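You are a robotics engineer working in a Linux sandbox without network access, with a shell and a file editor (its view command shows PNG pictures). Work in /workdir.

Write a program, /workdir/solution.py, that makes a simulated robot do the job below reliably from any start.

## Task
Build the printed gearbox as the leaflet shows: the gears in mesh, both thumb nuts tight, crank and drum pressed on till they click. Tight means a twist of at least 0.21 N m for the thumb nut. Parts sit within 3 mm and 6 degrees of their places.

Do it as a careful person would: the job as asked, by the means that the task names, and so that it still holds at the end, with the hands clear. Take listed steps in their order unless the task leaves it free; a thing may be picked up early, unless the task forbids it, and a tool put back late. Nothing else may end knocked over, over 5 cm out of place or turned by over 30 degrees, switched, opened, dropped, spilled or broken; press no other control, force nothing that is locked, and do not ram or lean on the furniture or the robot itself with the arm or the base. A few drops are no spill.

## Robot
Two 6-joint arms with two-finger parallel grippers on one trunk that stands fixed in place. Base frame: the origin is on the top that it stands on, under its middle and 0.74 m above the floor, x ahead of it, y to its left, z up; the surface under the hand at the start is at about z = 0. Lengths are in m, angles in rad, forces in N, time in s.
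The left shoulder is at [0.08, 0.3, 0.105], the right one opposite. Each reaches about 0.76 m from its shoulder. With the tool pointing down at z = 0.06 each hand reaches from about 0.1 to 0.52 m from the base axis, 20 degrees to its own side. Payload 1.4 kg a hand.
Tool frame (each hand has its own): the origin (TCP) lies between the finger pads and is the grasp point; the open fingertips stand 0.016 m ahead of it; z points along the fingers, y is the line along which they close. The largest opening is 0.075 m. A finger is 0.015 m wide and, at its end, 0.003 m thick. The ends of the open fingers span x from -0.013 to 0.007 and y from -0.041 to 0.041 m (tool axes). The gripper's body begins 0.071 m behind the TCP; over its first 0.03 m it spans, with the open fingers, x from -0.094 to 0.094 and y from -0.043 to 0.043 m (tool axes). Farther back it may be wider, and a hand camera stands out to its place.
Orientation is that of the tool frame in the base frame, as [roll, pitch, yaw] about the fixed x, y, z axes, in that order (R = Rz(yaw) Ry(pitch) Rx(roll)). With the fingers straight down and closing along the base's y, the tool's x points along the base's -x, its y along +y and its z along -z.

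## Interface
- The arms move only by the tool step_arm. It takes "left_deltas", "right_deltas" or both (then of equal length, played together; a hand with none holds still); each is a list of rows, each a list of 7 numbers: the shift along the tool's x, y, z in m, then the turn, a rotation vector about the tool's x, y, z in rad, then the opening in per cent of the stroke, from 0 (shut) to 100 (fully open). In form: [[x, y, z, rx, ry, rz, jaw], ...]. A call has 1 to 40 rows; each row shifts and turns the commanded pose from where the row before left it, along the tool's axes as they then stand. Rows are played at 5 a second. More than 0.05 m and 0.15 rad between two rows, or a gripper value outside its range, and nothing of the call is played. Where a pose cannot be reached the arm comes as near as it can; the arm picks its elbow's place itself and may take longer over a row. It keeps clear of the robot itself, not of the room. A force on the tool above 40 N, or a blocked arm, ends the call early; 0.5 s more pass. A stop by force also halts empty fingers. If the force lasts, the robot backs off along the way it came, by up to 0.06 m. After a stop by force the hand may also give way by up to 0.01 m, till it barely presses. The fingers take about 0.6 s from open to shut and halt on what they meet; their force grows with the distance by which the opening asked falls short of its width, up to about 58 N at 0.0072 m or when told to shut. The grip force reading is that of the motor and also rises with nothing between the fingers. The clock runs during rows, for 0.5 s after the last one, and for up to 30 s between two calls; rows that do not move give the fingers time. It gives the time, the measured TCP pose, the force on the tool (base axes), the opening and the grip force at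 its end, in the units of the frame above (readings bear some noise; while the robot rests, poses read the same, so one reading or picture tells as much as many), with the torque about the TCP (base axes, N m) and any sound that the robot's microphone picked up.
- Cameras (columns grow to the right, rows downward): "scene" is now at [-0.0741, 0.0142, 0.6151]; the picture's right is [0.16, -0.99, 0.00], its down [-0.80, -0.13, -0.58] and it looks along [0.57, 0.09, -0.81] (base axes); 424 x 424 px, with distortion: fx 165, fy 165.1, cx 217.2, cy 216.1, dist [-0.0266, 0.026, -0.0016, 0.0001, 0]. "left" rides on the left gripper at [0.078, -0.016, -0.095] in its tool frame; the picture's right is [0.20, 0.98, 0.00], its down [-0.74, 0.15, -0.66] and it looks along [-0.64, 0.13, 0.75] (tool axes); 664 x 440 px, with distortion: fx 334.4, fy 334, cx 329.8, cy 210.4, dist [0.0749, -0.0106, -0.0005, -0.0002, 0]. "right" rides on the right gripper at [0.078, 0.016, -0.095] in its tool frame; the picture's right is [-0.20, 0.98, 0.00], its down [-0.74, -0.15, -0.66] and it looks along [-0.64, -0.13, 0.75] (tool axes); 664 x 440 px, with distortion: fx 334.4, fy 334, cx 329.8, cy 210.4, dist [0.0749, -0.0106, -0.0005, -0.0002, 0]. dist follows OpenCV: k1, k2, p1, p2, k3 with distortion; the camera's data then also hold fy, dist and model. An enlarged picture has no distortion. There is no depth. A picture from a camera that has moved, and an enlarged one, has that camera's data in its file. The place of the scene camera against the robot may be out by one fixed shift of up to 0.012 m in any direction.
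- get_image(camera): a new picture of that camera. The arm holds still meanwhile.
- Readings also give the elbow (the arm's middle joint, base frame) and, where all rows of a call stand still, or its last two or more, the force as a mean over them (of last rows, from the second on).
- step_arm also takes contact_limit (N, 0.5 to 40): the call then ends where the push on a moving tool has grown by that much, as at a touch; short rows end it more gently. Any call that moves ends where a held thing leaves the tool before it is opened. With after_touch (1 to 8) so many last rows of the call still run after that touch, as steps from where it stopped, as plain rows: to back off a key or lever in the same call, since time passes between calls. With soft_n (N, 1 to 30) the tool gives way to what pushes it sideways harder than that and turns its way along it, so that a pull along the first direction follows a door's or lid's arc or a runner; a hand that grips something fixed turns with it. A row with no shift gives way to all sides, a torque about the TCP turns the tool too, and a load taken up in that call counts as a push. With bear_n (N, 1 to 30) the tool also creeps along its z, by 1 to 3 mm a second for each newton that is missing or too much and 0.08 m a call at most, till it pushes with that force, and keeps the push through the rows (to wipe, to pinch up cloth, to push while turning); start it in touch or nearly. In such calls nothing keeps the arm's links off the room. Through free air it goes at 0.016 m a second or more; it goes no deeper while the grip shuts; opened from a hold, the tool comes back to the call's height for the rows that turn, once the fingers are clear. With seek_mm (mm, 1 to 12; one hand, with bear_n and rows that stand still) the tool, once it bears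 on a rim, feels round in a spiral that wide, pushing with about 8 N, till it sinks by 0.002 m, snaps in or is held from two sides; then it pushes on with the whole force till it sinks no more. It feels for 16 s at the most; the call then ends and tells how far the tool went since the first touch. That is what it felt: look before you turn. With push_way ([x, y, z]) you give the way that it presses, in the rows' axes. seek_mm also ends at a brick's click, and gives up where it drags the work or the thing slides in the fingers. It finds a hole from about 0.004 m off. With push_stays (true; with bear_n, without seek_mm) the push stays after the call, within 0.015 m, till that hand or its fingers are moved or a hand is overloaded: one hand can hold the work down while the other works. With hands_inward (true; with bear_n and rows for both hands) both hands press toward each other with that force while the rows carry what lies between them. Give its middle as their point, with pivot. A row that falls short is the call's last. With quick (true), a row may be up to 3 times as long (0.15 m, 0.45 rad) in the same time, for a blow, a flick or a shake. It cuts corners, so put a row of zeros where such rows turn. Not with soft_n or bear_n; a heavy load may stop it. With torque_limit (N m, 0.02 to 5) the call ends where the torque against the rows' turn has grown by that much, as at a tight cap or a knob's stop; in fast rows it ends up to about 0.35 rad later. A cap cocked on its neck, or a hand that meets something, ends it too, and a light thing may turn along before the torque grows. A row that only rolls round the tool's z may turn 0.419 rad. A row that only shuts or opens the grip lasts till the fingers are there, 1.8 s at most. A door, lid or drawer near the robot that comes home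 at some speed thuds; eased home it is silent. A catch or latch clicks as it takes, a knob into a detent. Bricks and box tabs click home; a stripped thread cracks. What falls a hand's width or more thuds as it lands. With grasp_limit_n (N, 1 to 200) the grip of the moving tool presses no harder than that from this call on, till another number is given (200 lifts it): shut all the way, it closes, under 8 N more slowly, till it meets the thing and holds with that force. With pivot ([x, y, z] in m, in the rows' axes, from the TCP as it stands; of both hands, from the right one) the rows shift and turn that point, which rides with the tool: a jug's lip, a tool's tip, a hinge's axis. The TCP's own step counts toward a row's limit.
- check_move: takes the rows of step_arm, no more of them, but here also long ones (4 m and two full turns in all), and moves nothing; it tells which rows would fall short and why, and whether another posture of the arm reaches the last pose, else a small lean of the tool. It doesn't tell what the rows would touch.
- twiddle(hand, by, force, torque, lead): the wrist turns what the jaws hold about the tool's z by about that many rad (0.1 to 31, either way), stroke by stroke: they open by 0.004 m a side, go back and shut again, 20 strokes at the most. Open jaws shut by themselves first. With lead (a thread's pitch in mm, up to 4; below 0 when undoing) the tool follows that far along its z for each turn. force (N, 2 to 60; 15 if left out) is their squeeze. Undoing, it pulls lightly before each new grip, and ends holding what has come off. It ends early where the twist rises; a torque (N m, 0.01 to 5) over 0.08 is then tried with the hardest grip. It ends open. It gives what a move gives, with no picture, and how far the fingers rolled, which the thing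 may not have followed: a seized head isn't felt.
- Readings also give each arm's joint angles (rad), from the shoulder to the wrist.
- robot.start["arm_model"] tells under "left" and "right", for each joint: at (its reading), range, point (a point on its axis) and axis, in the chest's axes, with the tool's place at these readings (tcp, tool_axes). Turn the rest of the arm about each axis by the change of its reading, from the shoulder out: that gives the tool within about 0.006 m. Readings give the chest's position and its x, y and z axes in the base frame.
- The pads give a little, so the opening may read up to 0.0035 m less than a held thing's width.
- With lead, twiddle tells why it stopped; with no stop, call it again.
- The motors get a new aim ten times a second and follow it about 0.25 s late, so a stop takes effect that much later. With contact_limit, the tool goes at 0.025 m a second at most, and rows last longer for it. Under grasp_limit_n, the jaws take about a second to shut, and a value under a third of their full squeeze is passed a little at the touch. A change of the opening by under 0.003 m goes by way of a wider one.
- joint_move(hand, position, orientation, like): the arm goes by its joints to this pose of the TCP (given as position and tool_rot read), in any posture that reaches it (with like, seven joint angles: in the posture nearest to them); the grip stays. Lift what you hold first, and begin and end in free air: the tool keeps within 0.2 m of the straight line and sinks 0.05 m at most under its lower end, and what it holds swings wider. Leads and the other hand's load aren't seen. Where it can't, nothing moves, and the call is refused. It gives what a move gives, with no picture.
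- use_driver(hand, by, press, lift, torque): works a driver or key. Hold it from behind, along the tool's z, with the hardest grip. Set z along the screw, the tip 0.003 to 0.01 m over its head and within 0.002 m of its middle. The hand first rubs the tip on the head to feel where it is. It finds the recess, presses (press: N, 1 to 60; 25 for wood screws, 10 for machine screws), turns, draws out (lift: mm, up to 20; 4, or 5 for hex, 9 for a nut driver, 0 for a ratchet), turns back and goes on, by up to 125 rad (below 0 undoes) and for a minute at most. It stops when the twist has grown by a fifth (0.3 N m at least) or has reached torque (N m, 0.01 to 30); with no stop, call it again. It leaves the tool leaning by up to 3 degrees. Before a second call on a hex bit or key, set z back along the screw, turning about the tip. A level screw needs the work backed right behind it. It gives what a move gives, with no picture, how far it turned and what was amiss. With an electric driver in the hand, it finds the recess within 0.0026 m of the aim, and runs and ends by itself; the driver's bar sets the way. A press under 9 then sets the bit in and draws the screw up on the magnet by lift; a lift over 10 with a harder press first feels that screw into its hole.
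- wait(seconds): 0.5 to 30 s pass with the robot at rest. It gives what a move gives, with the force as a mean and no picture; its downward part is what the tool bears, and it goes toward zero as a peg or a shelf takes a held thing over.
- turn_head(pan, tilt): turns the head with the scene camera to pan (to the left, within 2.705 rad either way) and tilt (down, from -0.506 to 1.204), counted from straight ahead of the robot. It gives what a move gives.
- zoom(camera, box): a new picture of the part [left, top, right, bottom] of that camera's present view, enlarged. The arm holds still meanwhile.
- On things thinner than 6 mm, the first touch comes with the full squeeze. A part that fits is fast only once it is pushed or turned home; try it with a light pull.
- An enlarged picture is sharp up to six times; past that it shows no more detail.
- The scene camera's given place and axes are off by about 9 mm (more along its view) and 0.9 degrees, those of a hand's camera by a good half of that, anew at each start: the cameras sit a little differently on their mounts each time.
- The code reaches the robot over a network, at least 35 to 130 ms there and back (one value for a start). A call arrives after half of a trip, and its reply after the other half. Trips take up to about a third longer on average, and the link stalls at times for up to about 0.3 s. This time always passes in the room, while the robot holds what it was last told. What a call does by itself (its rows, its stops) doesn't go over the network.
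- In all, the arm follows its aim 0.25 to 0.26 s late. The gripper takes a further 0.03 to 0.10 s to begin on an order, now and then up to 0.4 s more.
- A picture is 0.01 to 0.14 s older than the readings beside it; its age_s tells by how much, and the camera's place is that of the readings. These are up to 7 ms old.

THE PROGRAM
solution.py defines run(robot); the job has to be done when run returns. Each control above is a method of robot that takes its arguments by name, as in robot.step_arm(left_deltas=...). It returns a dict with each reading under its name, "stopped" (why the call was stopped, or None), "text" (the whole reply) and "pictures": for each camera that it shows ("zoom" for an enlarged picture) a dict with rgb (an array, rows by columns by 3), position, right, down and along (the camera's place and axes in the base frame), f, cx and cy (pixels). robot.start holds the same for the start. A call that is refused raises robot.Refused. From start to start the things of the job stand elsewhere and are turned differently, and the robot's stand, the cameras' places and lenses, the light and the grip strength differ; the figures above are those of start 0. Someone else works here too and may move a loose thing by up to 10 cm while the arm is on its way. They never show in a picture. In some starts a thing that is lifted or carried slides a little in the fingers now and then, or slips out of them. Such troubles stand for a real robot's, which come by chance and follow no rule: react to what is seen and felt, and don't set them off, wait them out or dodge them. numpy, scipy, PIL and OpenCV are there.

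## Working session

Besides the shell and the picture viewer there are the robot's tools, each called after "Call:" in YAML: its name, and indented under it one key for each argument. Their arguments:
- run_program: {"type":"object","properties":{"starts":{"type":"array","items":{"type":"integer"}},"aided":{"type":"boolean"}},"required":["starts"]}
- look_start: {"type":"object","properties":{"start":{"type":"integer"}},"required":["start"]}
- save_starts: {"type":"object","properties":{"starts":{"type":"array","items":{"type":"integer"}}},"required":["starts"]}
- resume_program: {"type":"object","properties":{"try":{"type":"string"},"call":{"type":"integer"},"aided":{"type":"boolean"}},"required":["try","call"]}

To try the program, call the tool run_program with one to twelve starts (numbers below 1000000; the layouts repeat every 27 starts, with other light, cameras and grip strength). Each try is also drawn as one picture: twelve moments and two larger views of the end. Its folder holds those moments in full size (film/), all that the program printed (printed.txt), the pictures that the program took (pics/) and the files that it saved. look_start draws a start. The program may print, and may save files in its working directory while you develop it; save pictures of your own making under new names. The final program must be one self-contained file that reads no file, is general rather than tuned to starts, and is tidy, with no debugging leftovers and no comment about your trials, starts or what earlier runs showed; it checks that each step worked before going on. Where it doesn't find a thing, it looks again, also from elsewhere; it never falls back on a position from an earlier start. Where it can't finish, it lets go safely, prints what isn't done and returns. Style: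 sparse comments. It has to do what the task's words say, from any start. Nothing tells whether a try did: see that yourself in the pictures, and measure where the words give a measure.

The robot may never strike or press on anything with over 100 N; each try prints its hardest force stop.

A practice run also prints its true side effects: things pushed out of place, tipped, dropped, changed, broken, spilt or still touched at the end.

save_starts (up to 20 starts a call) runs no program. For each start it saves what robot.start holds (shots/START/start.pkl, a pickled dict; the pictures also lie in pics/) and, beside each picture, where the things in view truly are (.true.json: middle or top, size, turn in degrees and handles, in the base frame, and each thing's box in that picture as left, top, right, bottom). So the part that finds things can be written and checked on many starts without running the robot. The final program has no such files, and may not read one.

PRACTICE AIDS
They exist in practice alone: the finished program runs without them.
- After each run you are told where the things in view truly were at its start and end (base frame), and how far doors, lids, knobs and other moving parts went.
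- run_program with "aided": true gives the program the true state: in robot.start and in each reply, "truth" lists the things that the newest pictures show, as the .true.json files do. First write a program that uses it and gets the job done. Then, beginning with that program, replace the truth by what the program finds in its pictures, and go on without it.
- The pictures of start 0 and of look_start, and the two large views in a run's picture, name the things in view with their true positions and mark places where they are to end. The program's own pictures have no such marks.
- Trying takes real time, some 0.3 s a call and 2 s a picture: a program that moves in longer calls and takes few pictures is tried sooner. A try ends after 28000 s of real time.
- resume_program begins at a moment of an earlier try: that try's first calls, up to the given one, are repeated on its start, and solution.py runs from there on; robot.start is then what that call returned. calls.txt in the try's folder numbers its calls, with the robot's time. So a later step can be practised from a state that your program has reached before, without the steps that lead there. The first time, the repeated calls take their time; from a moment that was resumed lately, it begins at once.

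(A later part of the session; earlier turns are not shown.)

```bash
cd /workdir && sed -n 620,1180p solution.py
```

```text
        self.cover[self.BASE, self.BASE] += np.diag([degrees * DEG, mm, mm]) ** 2

    def update(self, H, miss, noise):
        S = H @ self.cover @ H.T
        surprise = miss @ np.linalg.solve(S + noise, miss) / len(miss)
        gain = np.linalg.solve(S + noise * max(1, surprise / 3), H @ self.cover).T
        self.x += gain @ miss
        self.cover -= gain @ H @ self.cover
        self.cover = (self.cover + self.cover.T) / 2


class Camera:
    """A camera whose true pose is learnt from what it sees."""

    def __init__(self, robot, name, calibration, states):
        self.robot, self.name, self.calibration, self.states = robot, name, calibration, states
        self.lens = robot.start['pictures'][name]
        self.table = table_chroma(self.lens)

    @property
    def slip(self):
        return untwist(self.calibration.x[self.states[:6]])

    def zoom(self, point, span):
        """The whole picture, or span mm around a point."""
        lens, size = self.lens, np.array(self.lens['rgb'].shape[1::-1])
        corner, extent = np.zeros(2), size
        if point is not None:
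            X = apply(inv(self.camera), point)
            ray = X[:2] / max(X[2], 20)
            extent = size * np.clip(2 * span * lens['f'] / max(X[2], 20) / size[1], 1 / 6, 1)
            middle = ray * (1 + lens['dist'][0] * min(ray @ ray, 1)) * lens['f'] + (lens['cx'], lens['cy'])
            corner = np.clip(middle - extent / 2, 0, size - extent)
        return self.robot.zoom(camera=self.name, box=[float(v) for v in (*corner, *(corner + extent))])

    def twists(self):
        """How the camera moves in the room with each state of the calibration."""
        G = np.zeros((6, len(self.calibration.x)))
        G[:, self.states[:6]] = adjoint(self.camera)
        return G

    def effects(self, T, is_base):
        """How something at T seems to move, along its own axes, with each state of the calibration."""
        H = -adjoint(inv(T)) @ self.twists()
        if is_base:
            H[2, -3], H[3:5, -2:] = 1, T[:2, :2].T
        return H

    def doubt(self, T, is_base=False):
        H = self.effects(T, is_base)
        return np.sqrt(np.diag(H @ self.calibration.cover @ H.T)) / np.repeat([DEG, 1], 3)

    def learn(self, view, fit, place=None):
        """Takes in the sight of the base, or of something upright on the table near a place; gives its pose after that."""
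        is_base = place is None
        expected = self.calibration.base if is_base else flat(*place[:2], 0, yaw_of(fit.T))
        H = self.effects(expected, is_base)
        play = H[:, self.states[6:12]] * .13 * DEG
        doubt = np.array([.1 * DEG] * 3 + [.4] * 3 if is_base else [.1 * DEG, .1 * DEG, 1e3, 5, 5, .4])
        noise = fit.cover * (1 if is_base else 4) + play @ play.T + np.diag(doubt ** 2)
        self.calibration.update(H, twist(inv(expected) @ fit.T), noise)
        seen = inv(view.camera) @ fit.T
        view.camera = self.camera
        return view.camera @ seen


class Head(Camera):
    def __init__(self, robot, calibration):
        super().__init__(robot, 'scene', calibration, np.arange(30, 36))
        self.mount = camera_of(self.lens)

    @property
    def camera(self):
        return self.mount @ self.slip

    def look(self, point=None, span=0.):
        view = View(self.zoom(point, span)['pictures']['zoom'], self.table)
        self.mount, view.camera = view.camera, view.camera @ self.slip
        return view


class Arm(Camera):
    """One arm and its camera. Its poses and joint angles are the true ones, as far as they are known."""
    PLAY = np.array([.14, 0, 0, 0, .14, 0]) * DEG
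    LAG = np.array([.08, .25, .2, .4, .5, .55]) * DEG + PLAY

    def __init__(self, robot, hand, calibration):
        super().__init__(robot, hand, calibration, np.arange(15) + (0 if hand == 'left' else 15))
        self.chain = Chain(robot.start['arm_model'][hand], np.array(robot.start['chest position']) * 1e3)
        self.angles, self.slack, self.bias, self.lag = np.zeros((4, 6))
        self.held, self.width, self.adrift, self.clicks, self.fingers_found = None, 0., False, 0, False
        self.read(robot.start)
        self.command, self.opening = self.reading, 75.
        self.mount = inv(self.reading) @ camera_of(self.lens)
        self.limbs = self.cover_limbs()

    def cover_limbs(self):
        """Balls (x, y, z, radius) around the upper arm, the forearm and the wrist in the square posture."""
        _, shoulder, elbow, pitch, hinge, roll = self.chain.points
        axis = np.array([roll[0], roll[1], hinge[2]])
        housing = [(elbow + (x, -y, z), elbow + (x, y, z), 2, r) for x, y, z, r in ((0, 30, 0, 48), (0, 32, 68, 50), (45, 18, 64, 44))]
        runs = [[(shoulder + 60 * UP, elbow, 6, 44)], [*housing, (elbow + 50 * UP, pitch, 7, 42)],
                [(pitch - 40 * UP, axis, 2, 38), (axis, axis + (76, 0, 0), 4, 40)]]
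        return [np.vstack([np.c_[np.linspace(a, b, n), np.full(n, r)] for a, b, n, r in link]) for link in runs]

    def balls(self, q, gap=None):
        """Centres and radii of balls around the arm: as it is, with its load, or else empty and open by gap."""
        M, hand = self.chain.links(q), hand_balls(min(gap or self.gap, 75), self.mount)
        if self.held and gap is None:
            corners = SHAPES[self.held.kind].outermost
            hand = np.vstack([hand, np.c_[apply(self.held.T, corners), np.ones(len(corners))]])
        parts = [(M[5] @ self.chain.tcp, hand), *zip(M[1:4], self.limbs)]
        return np.concatenate([apply(T, b[:, :3]) for T, b in parts], -2), np.concatenate([b[:, 3] for _, b in parts])

    def links(self):
        """Centres and radii of the balls around the upper arm and the forearm."""
        return [values[-sum(map(len, self.limbs)):-len(self.limbs[-1])] for values in self.balls(self.q)]

    def read(self, reply):
        get = lambda name: np.array(reply[f'{self.name}_{name}'])
        self.note(pose(get('position') * 1e3, Rotation.from_euler('xyz', get('tool_rot')).as_matrix()),
                  get('joint angles')[Chain.USED])
        self.gap, self.force, self.torque = get('finger_gap') * 1e3, get('wrist_force'), get('torque')
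        self.clicks += bool(re.search('heard: .*(snap|click)', reply['text']))
        return reply

    def note(self, reading, angles):
        self.reading, finer = reading, self.chain.solve(reading)
        self.turn_motors(finer if np.abs(finer - angles).max() < .05 else angles)

    def turn_motors(self, angles):
        self.slack, self.angles = np.clip(self.slack + self.angles - angles, -self.PLAY, self.PLAY), angles

    def error(self, q):
        x = self.calibration.x[self.states[6:]]
        error = x[:6] + 0 * q
        error[..., 1:4] += x[6:9] * self.chain.levers(q)
        return error

    @property
    def q(self):
        return self.angles + self.error(self.angles) + self.slack

    @property
    def T(self):
        return self.chain.forward(self.q)

    @property
    def eye(self):
        """The camera in the tool's frame."""
        return self.mount @ self.slip

    @property
    def camera(self):
        return self.T @ self.eye

    def margin(self, q):
        return self.chain.margin(q - self.error(q))

    def rows(self, poses):
        """The rows for these poses, rounded as the robot takes them, and where they end."""
        rows, end = [], self.command
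        for T in poses:
            turn, shift = np.round(twist(inv(end) @ T).reshape(2, 3) / [[1], [1e3]], 4)
            rows.append([*map(float, shift), *map(float, turn), float(min(self.opening / .75, 100))])
            end = end @ pose(shift * 1e3, rot(turn))
        return rows, end

    def play(self, poses, **options):
        rows, self.command = self.rows(poses)
        reply = self.read(self.robot.step_arm(**{self.name + '_deltas': rows}, **options))
        stop = reply['stopped'] or 'out of reach' * ('out of reach' in reply['text'])
        if stop:
            self.command, self.adrift = self.reading, True
        if self.held and (self.gap < self.width - 4 or 'left the tool' in stop):
            drop = Dropped(self.held.kind, self.T[:3, 3] * (1, 1, 0))
            self.grip(self.width + 8)
            raise drop
        if stop:
            raise Stopped(stop)

    def follow(self, path, speed=35., spin=.11, free=True, **options):
        """Runs through the joint angles of path, gently at both ends, making up for the joints' friction."""
        path = np.vstack([self.q, path])
        path = np.vstack([np.linspace(a, b, 8, endpoint=False) for a, b in zip(path, path[1:])] + [path[-1]])
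        T = self.chain.forward(path)
        turn = np.linalg.norm(rotvec(T[:-1, :3, :3].swapaxes(1, 2) @ T[1:, :3, :3]), axis=1)
        run = np.r_[0, np.cumsum(np.maximum(np.linalg.norm(np.diff(T[:, :3, 3], axis=0), axis=1) / speed, turn / spin) + 1e-9)]
        count = int(run[-1] + 2) if run[-1] < 2 else int(run[-1] + 3.3)
        pace = np.minimum(.33 * np.minimum(np.arange(count) + 1, count - np.arange(count)), 1)
        goals = np.stack([np.interp(np.cumsum(pace) / pace.sum() * run[-1], run, q) for q in path.T], 1)
        motors, aims = goals - self.error(goals - self.error(goals)), []
        for step, motor in zip(np.diff(goals, axis=0, prepend=path[:1]), motors):
            self.lag = np.clip(self.lag + 8 * step, -self.LAG, self.LAG)
            aims.append(np.clip(motor + self.lag + self.bias, self.chain.limits[:, 0] + .004, self.chain.limits[:, 1] - .004))
        poses = self.bridged(list(self.chain.forward(np.array(aims + aims[-1:] * (speed < 20)))))
        for motor in motors[:-2]:
            self.turn_motors(motor)
        for k in range(0, len(poses), 40):
            self.play(poses[k:k + 40], **options)
        if free:
            self.bias = np.clip(self.bias + .5 * (path[-1] - self.q), -3 * DEG, 3 * DEG)

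    def bridged(self, poses):
        """Fills in rows wherever one would be too long."""
        filled = []
        for A, B in zip([self.command, *poses], poses):
            step = twist(inv(A) @ B)
            filled += list(between(A, B, int(max(np.linalg.norm(step[:3]) / .148, np.linalg.norm(step[3:]) / 49)) + 2)[1:])
        return filled

    def line(self, *poses, **options):
        """Straight moves through the poses."""
        way = [between(A, B, int(np.linalg.norm(twist(inv(A) @ B) * np.repeat([200, 1], 3)) / 12) + 2)[1:]
               for A, B in zip([self.T, *poses], poses)]
        path = self.chain.solve(np.concatenate(way))
        if self.margin(path).min() < -.02:
            raise Trouble('the arm does not reach there')
        self.follow(path, **options)

    def settle(self, T, point=(0, 0, 0), tolerance=.8, tries=4):
        """Nudges the tool till one of its points is over where it would be at T, and it bears on nothing."""
        for _ in range(tries):
            miss = apply(T, point) - apply(self.T, point)
            if self.force[2] > 12:
                T = shifted(T, UP * (1 + max(-miss[2], 0)))
            elif np.hypot(*miss[:2]) < tolerance and abs(miss[2]) < 2.5:
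                break
            self.line(T, speed=15)

    def regain(self):
        """Tells the arm its pose outright after the robot has shifted the commanded one by itself."""
        if self.adrift:
            position, turn = self.command[:3, 3] / 1e3, Rotation.from_matrix(self.command[:3, :3]).as_euler('xyz')
            with suppress(self.robot.Refused):
                self.read(self.robot.joint_move(hand=self.name, position=position.tolist(), orientation=turn.tolist(),
                                                like=np.insert(self.angles, 2, 0.).tolist()))
                self.adrift = False

    def grip(self, opening):
        self.opening, self.held = opening, None
        with suppress(Stopped):
            self.play([self.command])
        self.width = self.gap

    def look(self, point=None, span=0.):
        view = View(self.zoom(point, span)['pictures']['zoom'], self.table)
        self.note(view.camera @ inv(self.mount), self.angles)
        view.camera = self.camera
        if point is None and not (self.fingers_found or self.held):
            self.find_fingers(view)
        doubt = np.sqrt(np.diag(self.calibration.cover)[self.states[3:5]].max())
        view.hide(fingers(self.gap) + [PALM], self.T, view.f / 115 * (.3 + doubt))
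        return view

    def twists(self):
        points, axes = self.chain.lines(self.q)
        joints = np.c_[axes, np.cross(points, axes)].T
        G = super().twists()
        G[:, self.states[6:]] = np.c_[joints, joints[:, 1:4] * self.chain.levers(self.angles)]
        return G

    def find_fingers(self, view):
        """Fixes the camera's mount by the outline of the open fingers."""
        bare = view.fork(0)
        bare.hide([PALM], self.T, 25)
        shape, sigma, count = Shape([(v, 'black', False) for v in fingers(self.gap)]), (.5, .5, .5, 6, 6, 8), lambda fit: fit.count
        fit = max((Fit(bare, shape, self.T, sigma, 24, self.T @ pose(shift))
                   for shift in box((-7, 0, 7), (-4, 4), (-6, 4, 14))), key=count)
        for _ in range(2):
            fit = max([fit, *(Fit(bare, shape, self.T, sigma, 8, fit.T @ pose(shift))
                              for shift in 2 * np.vstack([np.eye(4, 3), -np.eye(3)]))], key=count)
        if fit.share < .55:
            return
        H = np.zeros((6, len(self.calibration.x)))
        H[:, self.states[:6]] = -adjoint(self.eye)
        self.calibration.update(H, twist(inv(self.T) @ fit.T), fit.cover + np.diag([.5 * DEG] * 3 + [.7, .4, 1.2]) ** 2)
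        view.camera, self.fingers_found = self.camera, True


COLOUR = {kind: COLOURS[shape.colours[0]] for kind, shape in SHAPES.items()}
SILHOUETTES = {**SHAPES, 'base': solid('grey', [slab(125, 45, 12)])}
# The turns (degrees) at which a part is sought from afar, and those from which its fit is begun again.
TURNS = {'base': np.arange(0, 180, 6), 'cover': np.arange(0, 180, 5), 'crank': np.arange(0, 360, 20)}
SPINS = {'double gear': (6, 12, -18, -12, -6), 'input pinion': (12, -12),
         'output gear': (6, -6), 'thumb nut': (-10,), 'crank': (8, -8)}
# These look the same from either end, but the drum clicks only one way up.
REVERSIBLE = ('pillar', 'long spacer', 'short spacer')
TUBES = (*REVERSIBLE, 'winding drum')
FALLEN_MATCH = {colour: match_edges if colour == 'white' else match for colour in COLOURS}
# These have much the same silhouette when turned over about this height.
DISCS = {'double gear': 5, 'output gear': 5, 'thumb nut': 9.35}


def resting(kind, R):
    """The part turned by R with its lowest point on the table and its middle over the origin."""
    shape = SHAPES[kind]
    return pose(-(R @ shape.middle) * (1, 1, 0) - UP * (shape.vertices @ R[2]).min(), R)


def turned_over(kind, T):
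    return T @ pose(2 * SHAPES[kind].middle, rot((0, np.pi, 0)))


def right_way_up(kind, T, up):
    """The pose, with a tube's top taken to be the end that points along up."""
    return turned_over(kind, T) if kind in TUBES and T[:3, 2] @ up < 0 else T


def glimpse(view, kind, guesses, radius, matcher=match):
    """The best silhouette within radius mm of any of the guessed poses: its score and its pose."""
    shape, best = SILHOUETTES[kind], (0., guesses[0])
    for T in guesses:
        middle = apply(T, shape.middle)
        depth = apply(inv(view.camera), middle)[2]
        if depth < shape.radius * .5 + 50:
            continue
        scores, pixels = matcher(view, shape, T, COLOUR[kind], radius * view.f / depth)
        at = np.unravel_index(scores.argmax(), scores.shape)
        if scores[at] > best[0]:
            best = scores[at], shifted(T, view.ground(pixels[at], middle[2]) - middle)
    return best


def glimpses(view, kind, allowed):
    """Scores and poses of all that looks like an upright part of this kind, wherever allowed(points) holds."""
    shape, yaws = SILHOUETTES[kind], np.array(TURNS.get(kind, [0])) * DEG
    rows, columns = np.nonzero(((view.colour(COLOUR[kind]) > .6) & (view.blind == 0))[::2, ::2])
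    points = view.ground(2. * np.c_[columns, rows], shape.middle[2])
    points = points[allowed(points)]
    step = max(26, shape.radius * (1.2 if shape.radius < 60 else .7))
    cells, counts = np.unique(np.round(points[:, :2] / step), axis=0, return_counts=True)
    found = []
    for (x, y), count in zip(cells * step, counts):
        if count * 4 < .18 * (min(shape.radius, 70) * view.scale((x, y, 0))) ** 2:
            continue
        score, T = glimpse(view, kind, flat(x, y, 0, yaws) @ resting(kind, np.eye(3)), step * .7)
        if score > .2:
            score, T = glimpse(view, kind, [T], 6)
        if score > .3 and allowed(apply(T, shape.middle)[None])[0]:
            found.append((score, T))
    return found


def middle_of(kind, T):
    return apply(T, SHAPES[kind].middle)


def underside(kind, T):
    return apply(T, SHAPES[kind].vertices)[:, 2].min()


def distinct(sights):
    """Of sights (score, kind, pose, ...) at one place, the best."""
    kept = []
    for sight in sorted(sights, key=lambda s: -s[0]):
        room = lambda s: min(np.ptp(SHAPES[s[1]].vertices[:, 1]) / 2, 28)
        if all(np.hypot(*(middle_of(*sight[1:3]) - middle_of(*s[1:3]))[:2]) > room(sight) + room(s) for s in kept):
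            kept.append(sight)
    return kept


def locate(view, kind, T, sigma, reach, shifts=()):
    """The best fit within reach (mm) of T, tried at several turns of the part. If it is poor, it is begun
    again with each of the shifts, also without regard to colour."""
    reach = max(6., reach * view.scale(middle_of(kind, T)))
    guesses = [T] + [T @ flat(0, 0, 0, spin * DEG) for spin in SPINS.get(kind, ()) if sigma[2] > 5]
    fit, T = max(((Fit(view, SHAPES[kind], guess, sigma, reach), guess) for guess in guesses),
                 key=lambda pair: pair[0].count * (1.05 if pair[1] is T else 1))
    rivals = [Fit(view, shapes[kind], shifted(T, d), sigma, reach) for shapes in (SHAPES, PLAIN) * int(fit.share < .7) for d in shifts]
    return max([fit, *rivals], key=lambda fit: fit.count)


def fit_plate(view, shape, guess, sigma):
    """The fit of a long flat thing, which easily takes one of its edges for another: it is begun from many places."""
    scale = min(view.scale(guess[:3, 3]), view.f / 170)
    reach = float(np.clip(2 * max(sigma[3:]) * scale, 7, 70))
    starts = [guess @ flat(u, 0) for u in ((0, 14, -14, 28, -28) if reach > 20 else (0,))]
    fit = max((Fit(view, shape, guess, sigma, reach, start) for start in starts), key=lambda fit: fit.count)
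    for step in (3.5, 7, 12, 3.5) if reach > 20 else (3.5,):
        rivals = [Fit(view, shape, guess, sigma, min(1.4 * step, 8), fit.T @ pose(shift))
                  for shift in np.vstack([np.eye(3), -np.eye(3)]) * step]
        fit = max([fit, *rivals], key=lambda fit: fit.count)
    return fit


def upright(T, z=None):
    return flat(*T[:2, 3], T[2, 3] if z is None else z, yaw_of(T))


def label_score(view, T):
    """How well the base's two labels show their colours where T puts them."""
    seen = []
    for corners, colour in LABELS:
        P = view.pixel(apply(T, np.linspace(corners[[0, 3]].mean(0), corners[1:3].mean(0), 12)[1:-1]))
        seen += list(sample(view.colour(colour), P[None])[0][view.usable(P)])
    return np.mean(seen) if len(seen) > 4 else np.nan


def find_base(view, allowed):
    """The fit of the base in a view from afar, or None."""
    for _, _, T in distinct([(score, 'base', T) for score, T in glimpses(view, 'base', allowed) if score > .35]):
        for guess in (T, T @ flat(0, 0, 0, np.pi)):
            fit = locate(view, 'base', guess, (1.2, 1.2, 4, 10, 10, 10), 12)
            if fit.share > .45 and label_score(view, fit.T) > .5:
                return max(fit, fit_plate(view, SHAPES['base'], guess, (1.2, 1.2, 4, 12, 12, 12)),
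                           key=lambda fit: fit.share * fit.support)


def find_parts(view, kinds, allowed):
    """Sights (quality, kind, pose) of upright parts."""
    sights = []
    for kind in kinds:
        for score, _, T in distinct([(score, kind, T) for score, T in glimpses(view, kind, allowed) if score > .45]):
            fit = locate(view, kind, T, (1, 1, 10, 5, 5, 2), 8 if kind == 'cover' else 5)
            sights.append((score * fit.share * min(fit.support / .3, 1), kind, upright(fit.T, 0)))
    return [sight for sight in sights if sight[0] > .4]


def find_again(view, kind, guess, lean, height):
    """The score and the fit of a part near a guessed pose, whose lean and height may be off by so much."""
    if kind == 'cover':
        fit = fit_plate(view, SHAPES[kind], guess, (lean, lean, 5, 15, 15, height + .5))
        return 1.4 * fit.support, fit
    guesses = spun(guess, middle_of(kind, guess), np.array([-12, 0, 12] if kind in TURNS else [0]) * DEG)
    sights = [glimpse(view, kind, guesses, 22, matcher) for matcher in {match, FALLEN_MATCH[COLOUR[kind]]}]
    sigma = (lean, lean, 10, *[max(5, 1.4 * height)] * 2, height)
    return max(((score, locate(view, kind, T, sigma, 4, [0])) for score, T in sights), key=lambda sight: sight[0] * sight[1].share)


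def patches(view, kind, point):
    """Patches of a part's colour, as far away as point: how unlike the part each is in size, and the point under it."""
    mask = ((view.colour(COLOUR[kind]) > .5) & (view.blind == 0)).astype(np.uint8)
    for operation, mm in ((cv2.MORPH_OPEN, 2), (cv2.MORPH_CLOSE, 5)):
        mask = cv2.morphologyEx(mask, operation, cv2.getStructuringElement(cv2.MORPH_ELLIPSE, (int(mm * view.scale(point)) | 1,) * 2))
    _, _, stats, centres = cv2.connectedComponentsWithStats(mask)
    points = view.ground(centres[1:], point[2])
    unlike = [abs(np.log(area / (1.2 * SHAPES[kind].radius * view.scale(X)) ** 2)) for area, X in zip(stats[1:, 4], points)]
    return list(zip(unlike, points))


def outlines(view, kind, points):
    """As patches, by the outline of a tube that stands or lies near one of the points."""
    rests = [resting(kind, R) for R in (np.eye(3), *rot(np.outer(np.arange(0, 180, 15) * DEG, UP)) @ rot((np.pi / 2, 0, 0)))]
    sights = [glimpse(view, kind, pose(X) @ rests, 15, match_edges) for X in points if view.usable(view.pixel(X), -20)]
    return [(4 * (.95 - score), middle_of(kind, T)) for score, _, T in distinct([(score, kind, T) for score, T in sights])]


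def orientations(kind):
    """Rotations that sample all the ways in which a part may lie."""
    step, spins = (30, np.arange(0, 360, 30)) if kind == 'crank' else (15, [0])
    return Rotation.from_euler('ZYZ', [(yaw, lean, spin) for lean in range(0, 91 if kind in TUBES else 181, step) for spin in spins
                                       for yaw in np.linspace(0, 360, int(360 * np.sin(lean * DEG) / step) + 1, endpoint=False)],
                               degrees=True).as_matrix()


def any_pose(views, kind, point):
    """How surely, and in which pose, two views show a part that lies anyhow near a point."""
    middle, R, found, plain = SHAPES[kind].middle, orientations(kind), [], [0] * (COLOUR[kind] == 'white')
    seen = [[glimpse(view, kind, [T], 12, FALLEN_MATCH[COLOUR[kind]]) for view in views] for T in pose(point - R @ middle, R)]
    for k, ((_, A), (_, B)) in enumerate(sorted(seen, key=lambda pair: -pair[0][0] - pair[1][0])[:12]):
        order = -1 if k % 2 else 1
        (one, other), (A, B) = views[::order], (A, B)[::order]
        first = locate(one, kind, A, (10, 10, 15, 6, 6, 6), 4, plain)
        second = locate(other, kind, shifted(first.T, apply(B, middle) - apply(first.T, middle)), (2, 2, 10, 6, 6, 6), 4, plain)
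        apart = np.linalg.norm((first.T - second.T)[:3, 2]) + np.linalg.norm(apply(first.T, middle) - apply(second.T, middle)) / 150
        found.append(((first.share + second.share) / 2 - apart, (first, second)[::order]))
    quality, fits = max(found, key=lambda f: f[0])
    if kind in DISCS:
        twins = [locate(view, kind, fit.T @ pose(UP * 2 * DISCS[kind], rot((np.pi, 0, 0))), (2, 2, 3, 2, 2, 2), 2)
                 for view, fit in zip(views, fits)]
        fits = max(fits, twins, key=lambda pair: sum(fit.merit + 8 * min(underside(kind, fit.T) + 3, 0) for fit in pair))
    return quality, fits[1].T


def find_cover(view, beside, point, base):
    """The fit of the cover, however it has fallen near a point; beside is the view without the base."""
    guesses = [flat(*point[:2], z, yaw) @ pose(R=rot((0, pitch * DEG, 0)))
               for yaw in TURNS['cover'] * DEG for z, pitch in ((3, 0), (32, 15), (32, -15), (62, 0))]
    starts = [T for _, T in sorted((glimpse(beside, 'cover', [T], 110) for T in guesses), key=lambda sight: -sight[0])[:14]]
    starts += [base @ flat(0, v, 60, yaw * DEG) for v in (-16, 0, 16) for yaw in (-10, 0, 10)]
    rough = sorted((Fit(view, SHAPES['cover'], T, (15, 8, 6, 15, 10, 15), 26) for T in starts), key=lambda fit: -fit.merit)
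    return max((fit_plate(view, SHAPES['cover'], fit.T, (8, 5, 4, 12, 8, 10)) for fit in rough[:4]), key=lambda fit: fit.merit)


# Upright cylinders around each part: offset along its x, radius, height.
COLUMNS = {'pillar': [(0, 8, 34)], 'long spacer': [(0, 8, 22)], 'short spacer': [(0, 8, 11)], 'thumb nut': [(0, 14, 14)],
           'winding drum': [(0, 20, 18)], 'crank': [(0, 11, 12), (16, 7, 8), (28, 7, 30)],
           'input pinion': [(0, 15, 10), (0, 8, 44.5), (0, 4.8, 56)], 'double gear': [(0, 27.4, 10), (0, 15, 22)],
           'output gear': [(0, 27.4, 10), (0, 8, 22.2), (0, 4.8, 34)]}


def block(T, half_x, half_y, radius, top, bottom=-1e3, slope=0.):
    """An obstacle: a rounded box that may lean toward its x."""
    return (*T[:2, 3], yaw_of(T), half_x, half_y, radius, top, bottom, slope)


# The camera mast and the arms' feet, with the room that the robot keeps from them.
BODY = [block(flat(28, 0), 0, 0, 27, 700, slope=-.425), block(flat(15, 0), 0, 0, 44, 19),
        *[block(flat(60, y), 34, 97, 0, 57) for y in (-300, 300)]]
BODY_HULLS = [np.vstack([circle(22, 0, 28), circle(22, 350, -120)]), rod(42, 0, 15, x=15),
              *[hull for y in (-300, 300) for hull in (rod(50, 0, 140, x=60, y=y), box((26, 94), (y - 97, y + 97), (0, 15)))]]


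def blocks_of(kind, T, margin=0.):
    highest = apply(T, SHAPES[kind].vertices)[:, 2].max()
    if kind == 'base':
        return [block(T, 125, 45, margin, 12)] + [block(T @ flat(*SPOTS[k]), 0, 0, 4 + margin, TOPS[k]) for k in SPOTS]
    if kind == 'cover':
        return [block(T, 118, 28, margin, highest)]
    if lean_of(T) > 7 * DEG:
        return [block(pose(middle_of(kind, T)), 0, 0, SHAPES[kind].radius + margin, highest)]
    return [block(T @ flat(x, 0), 0, 0, r + margin, T[2, 3] + top) for x, r, top in COLUMNS[kind]]


def clearance(blocks, centres, radii):
    """The least distance from the blocks of each set of balls."""
    blocks, flock = np.array(blocks, np.float32), centres.reshape(-1, 3)
    low, high = flock.min(0), flock.max(0)
    apart = np.linalg.norm(blocks[:, :2] - np.clip(blocks[:, :2], low[:2], high[:2]), axis=1) - blocks[:, 3:6].sum(1)
    x, y, yaw, half_x, half_y, radius, top, bottom, slope = blocks[(apart < 90) & (blocks[:, 6] > low[2] - 90)].T
    X, Y, Z = np.moveaxis(centres.astype(np.float32), -1, 0)[..., None]
    u, v = (X - x) * np.cos(yaw) + (Y - y) * np.sin(yaw) - slope * Z, (Y - y) * np.cos(yaw) - (X - x) * np.sin(yaw)
    side = np.hypot(np.maximum(np.abs(u) - half_x, 0), np.maximum(np.abs(v) - half_y, 0)) - radius
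    above = np.maximum(Z - top, bottom - Z)
    distance = np.where((side > 0) & (above > 0), np.hypot(side, above), np.maximum(side, above))
    return (distance.min(-1, initial=90) - radii).min(-1)


def edge_line(along, out):
    """The line out = a + b * along that most of the points lie on, and which of them do."""
    slopes = np.linspace(-.2, .2, 81)
    offsets = out - slopes[:, None] * along
    votes = (np.abs(offsets[:, :, None] - offsets[:, None]) < 4).sum(2) - 20 * np.abs(slopes)[:, None]
    k, i = np.unravel_index(votes.argmax(), votes.shape)
    on = np.abs(offsets[k] - offsets[k, i]) < 7
    return np.median(offsets[k, on]), slopes[k], on


class Room:
    """The table as the scene camera shows it, the walls, and the leaflet that leans at the back."""
    CELL, CORNER = 4., np.array([-160., -520.])

    def __init__(self, views):
        xs, ys = (self.CORNER[k] + self.CELL * np.arange(n) for k, n in enumerate((280, 340)))
        grid = np.stack([*np.meshgrid(xs, ys, indexing='ij'), np.zeros((len(xs), len(ys)))], -1)
        bare, self.seen = np.zeros((2, *grid.shape[:2]), bool)
        for view in sorted(views, key=lambda v: v.f):
            P = view.pixel(grid)
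            bare = np.where(view.usable(P), sample(view.colour('table'), P) > .5, bare)
            self.seen |= view.usable(P)
        bare = cv2.morphologyEx(bare.astype(np.uint8), cv2.MORPH_OPEN, np.ones((3, 3)))
        labels = cv2.connectedComponents(bare, connectivity=4)[1]
        sizes = np.bincount(labels.ravel(), bare.ravel())
        self.bare = (sizes > .15 * sizes.max())[labels]

        rows = (xs > 100) & self.bare.any(1)
        a, b, _ = edge_line(xs[rows], np.where(self.bare, ys, -1e3).max(1)[rows] + self.CELL / 2)
        self.walls = [block(flat(0, a, 0, np.arctan(b)) @ flat(0, 500), 2e3, 500, 5, 2e3)]
        columns = (ys > -330) & (ys < a + b * 500 - 15) & self.bare.any(0)
        ys, depth = ys[columns], np.where(self.bare.T, xs, -1e3).max(1)[columns] + self.CELL / 2
```

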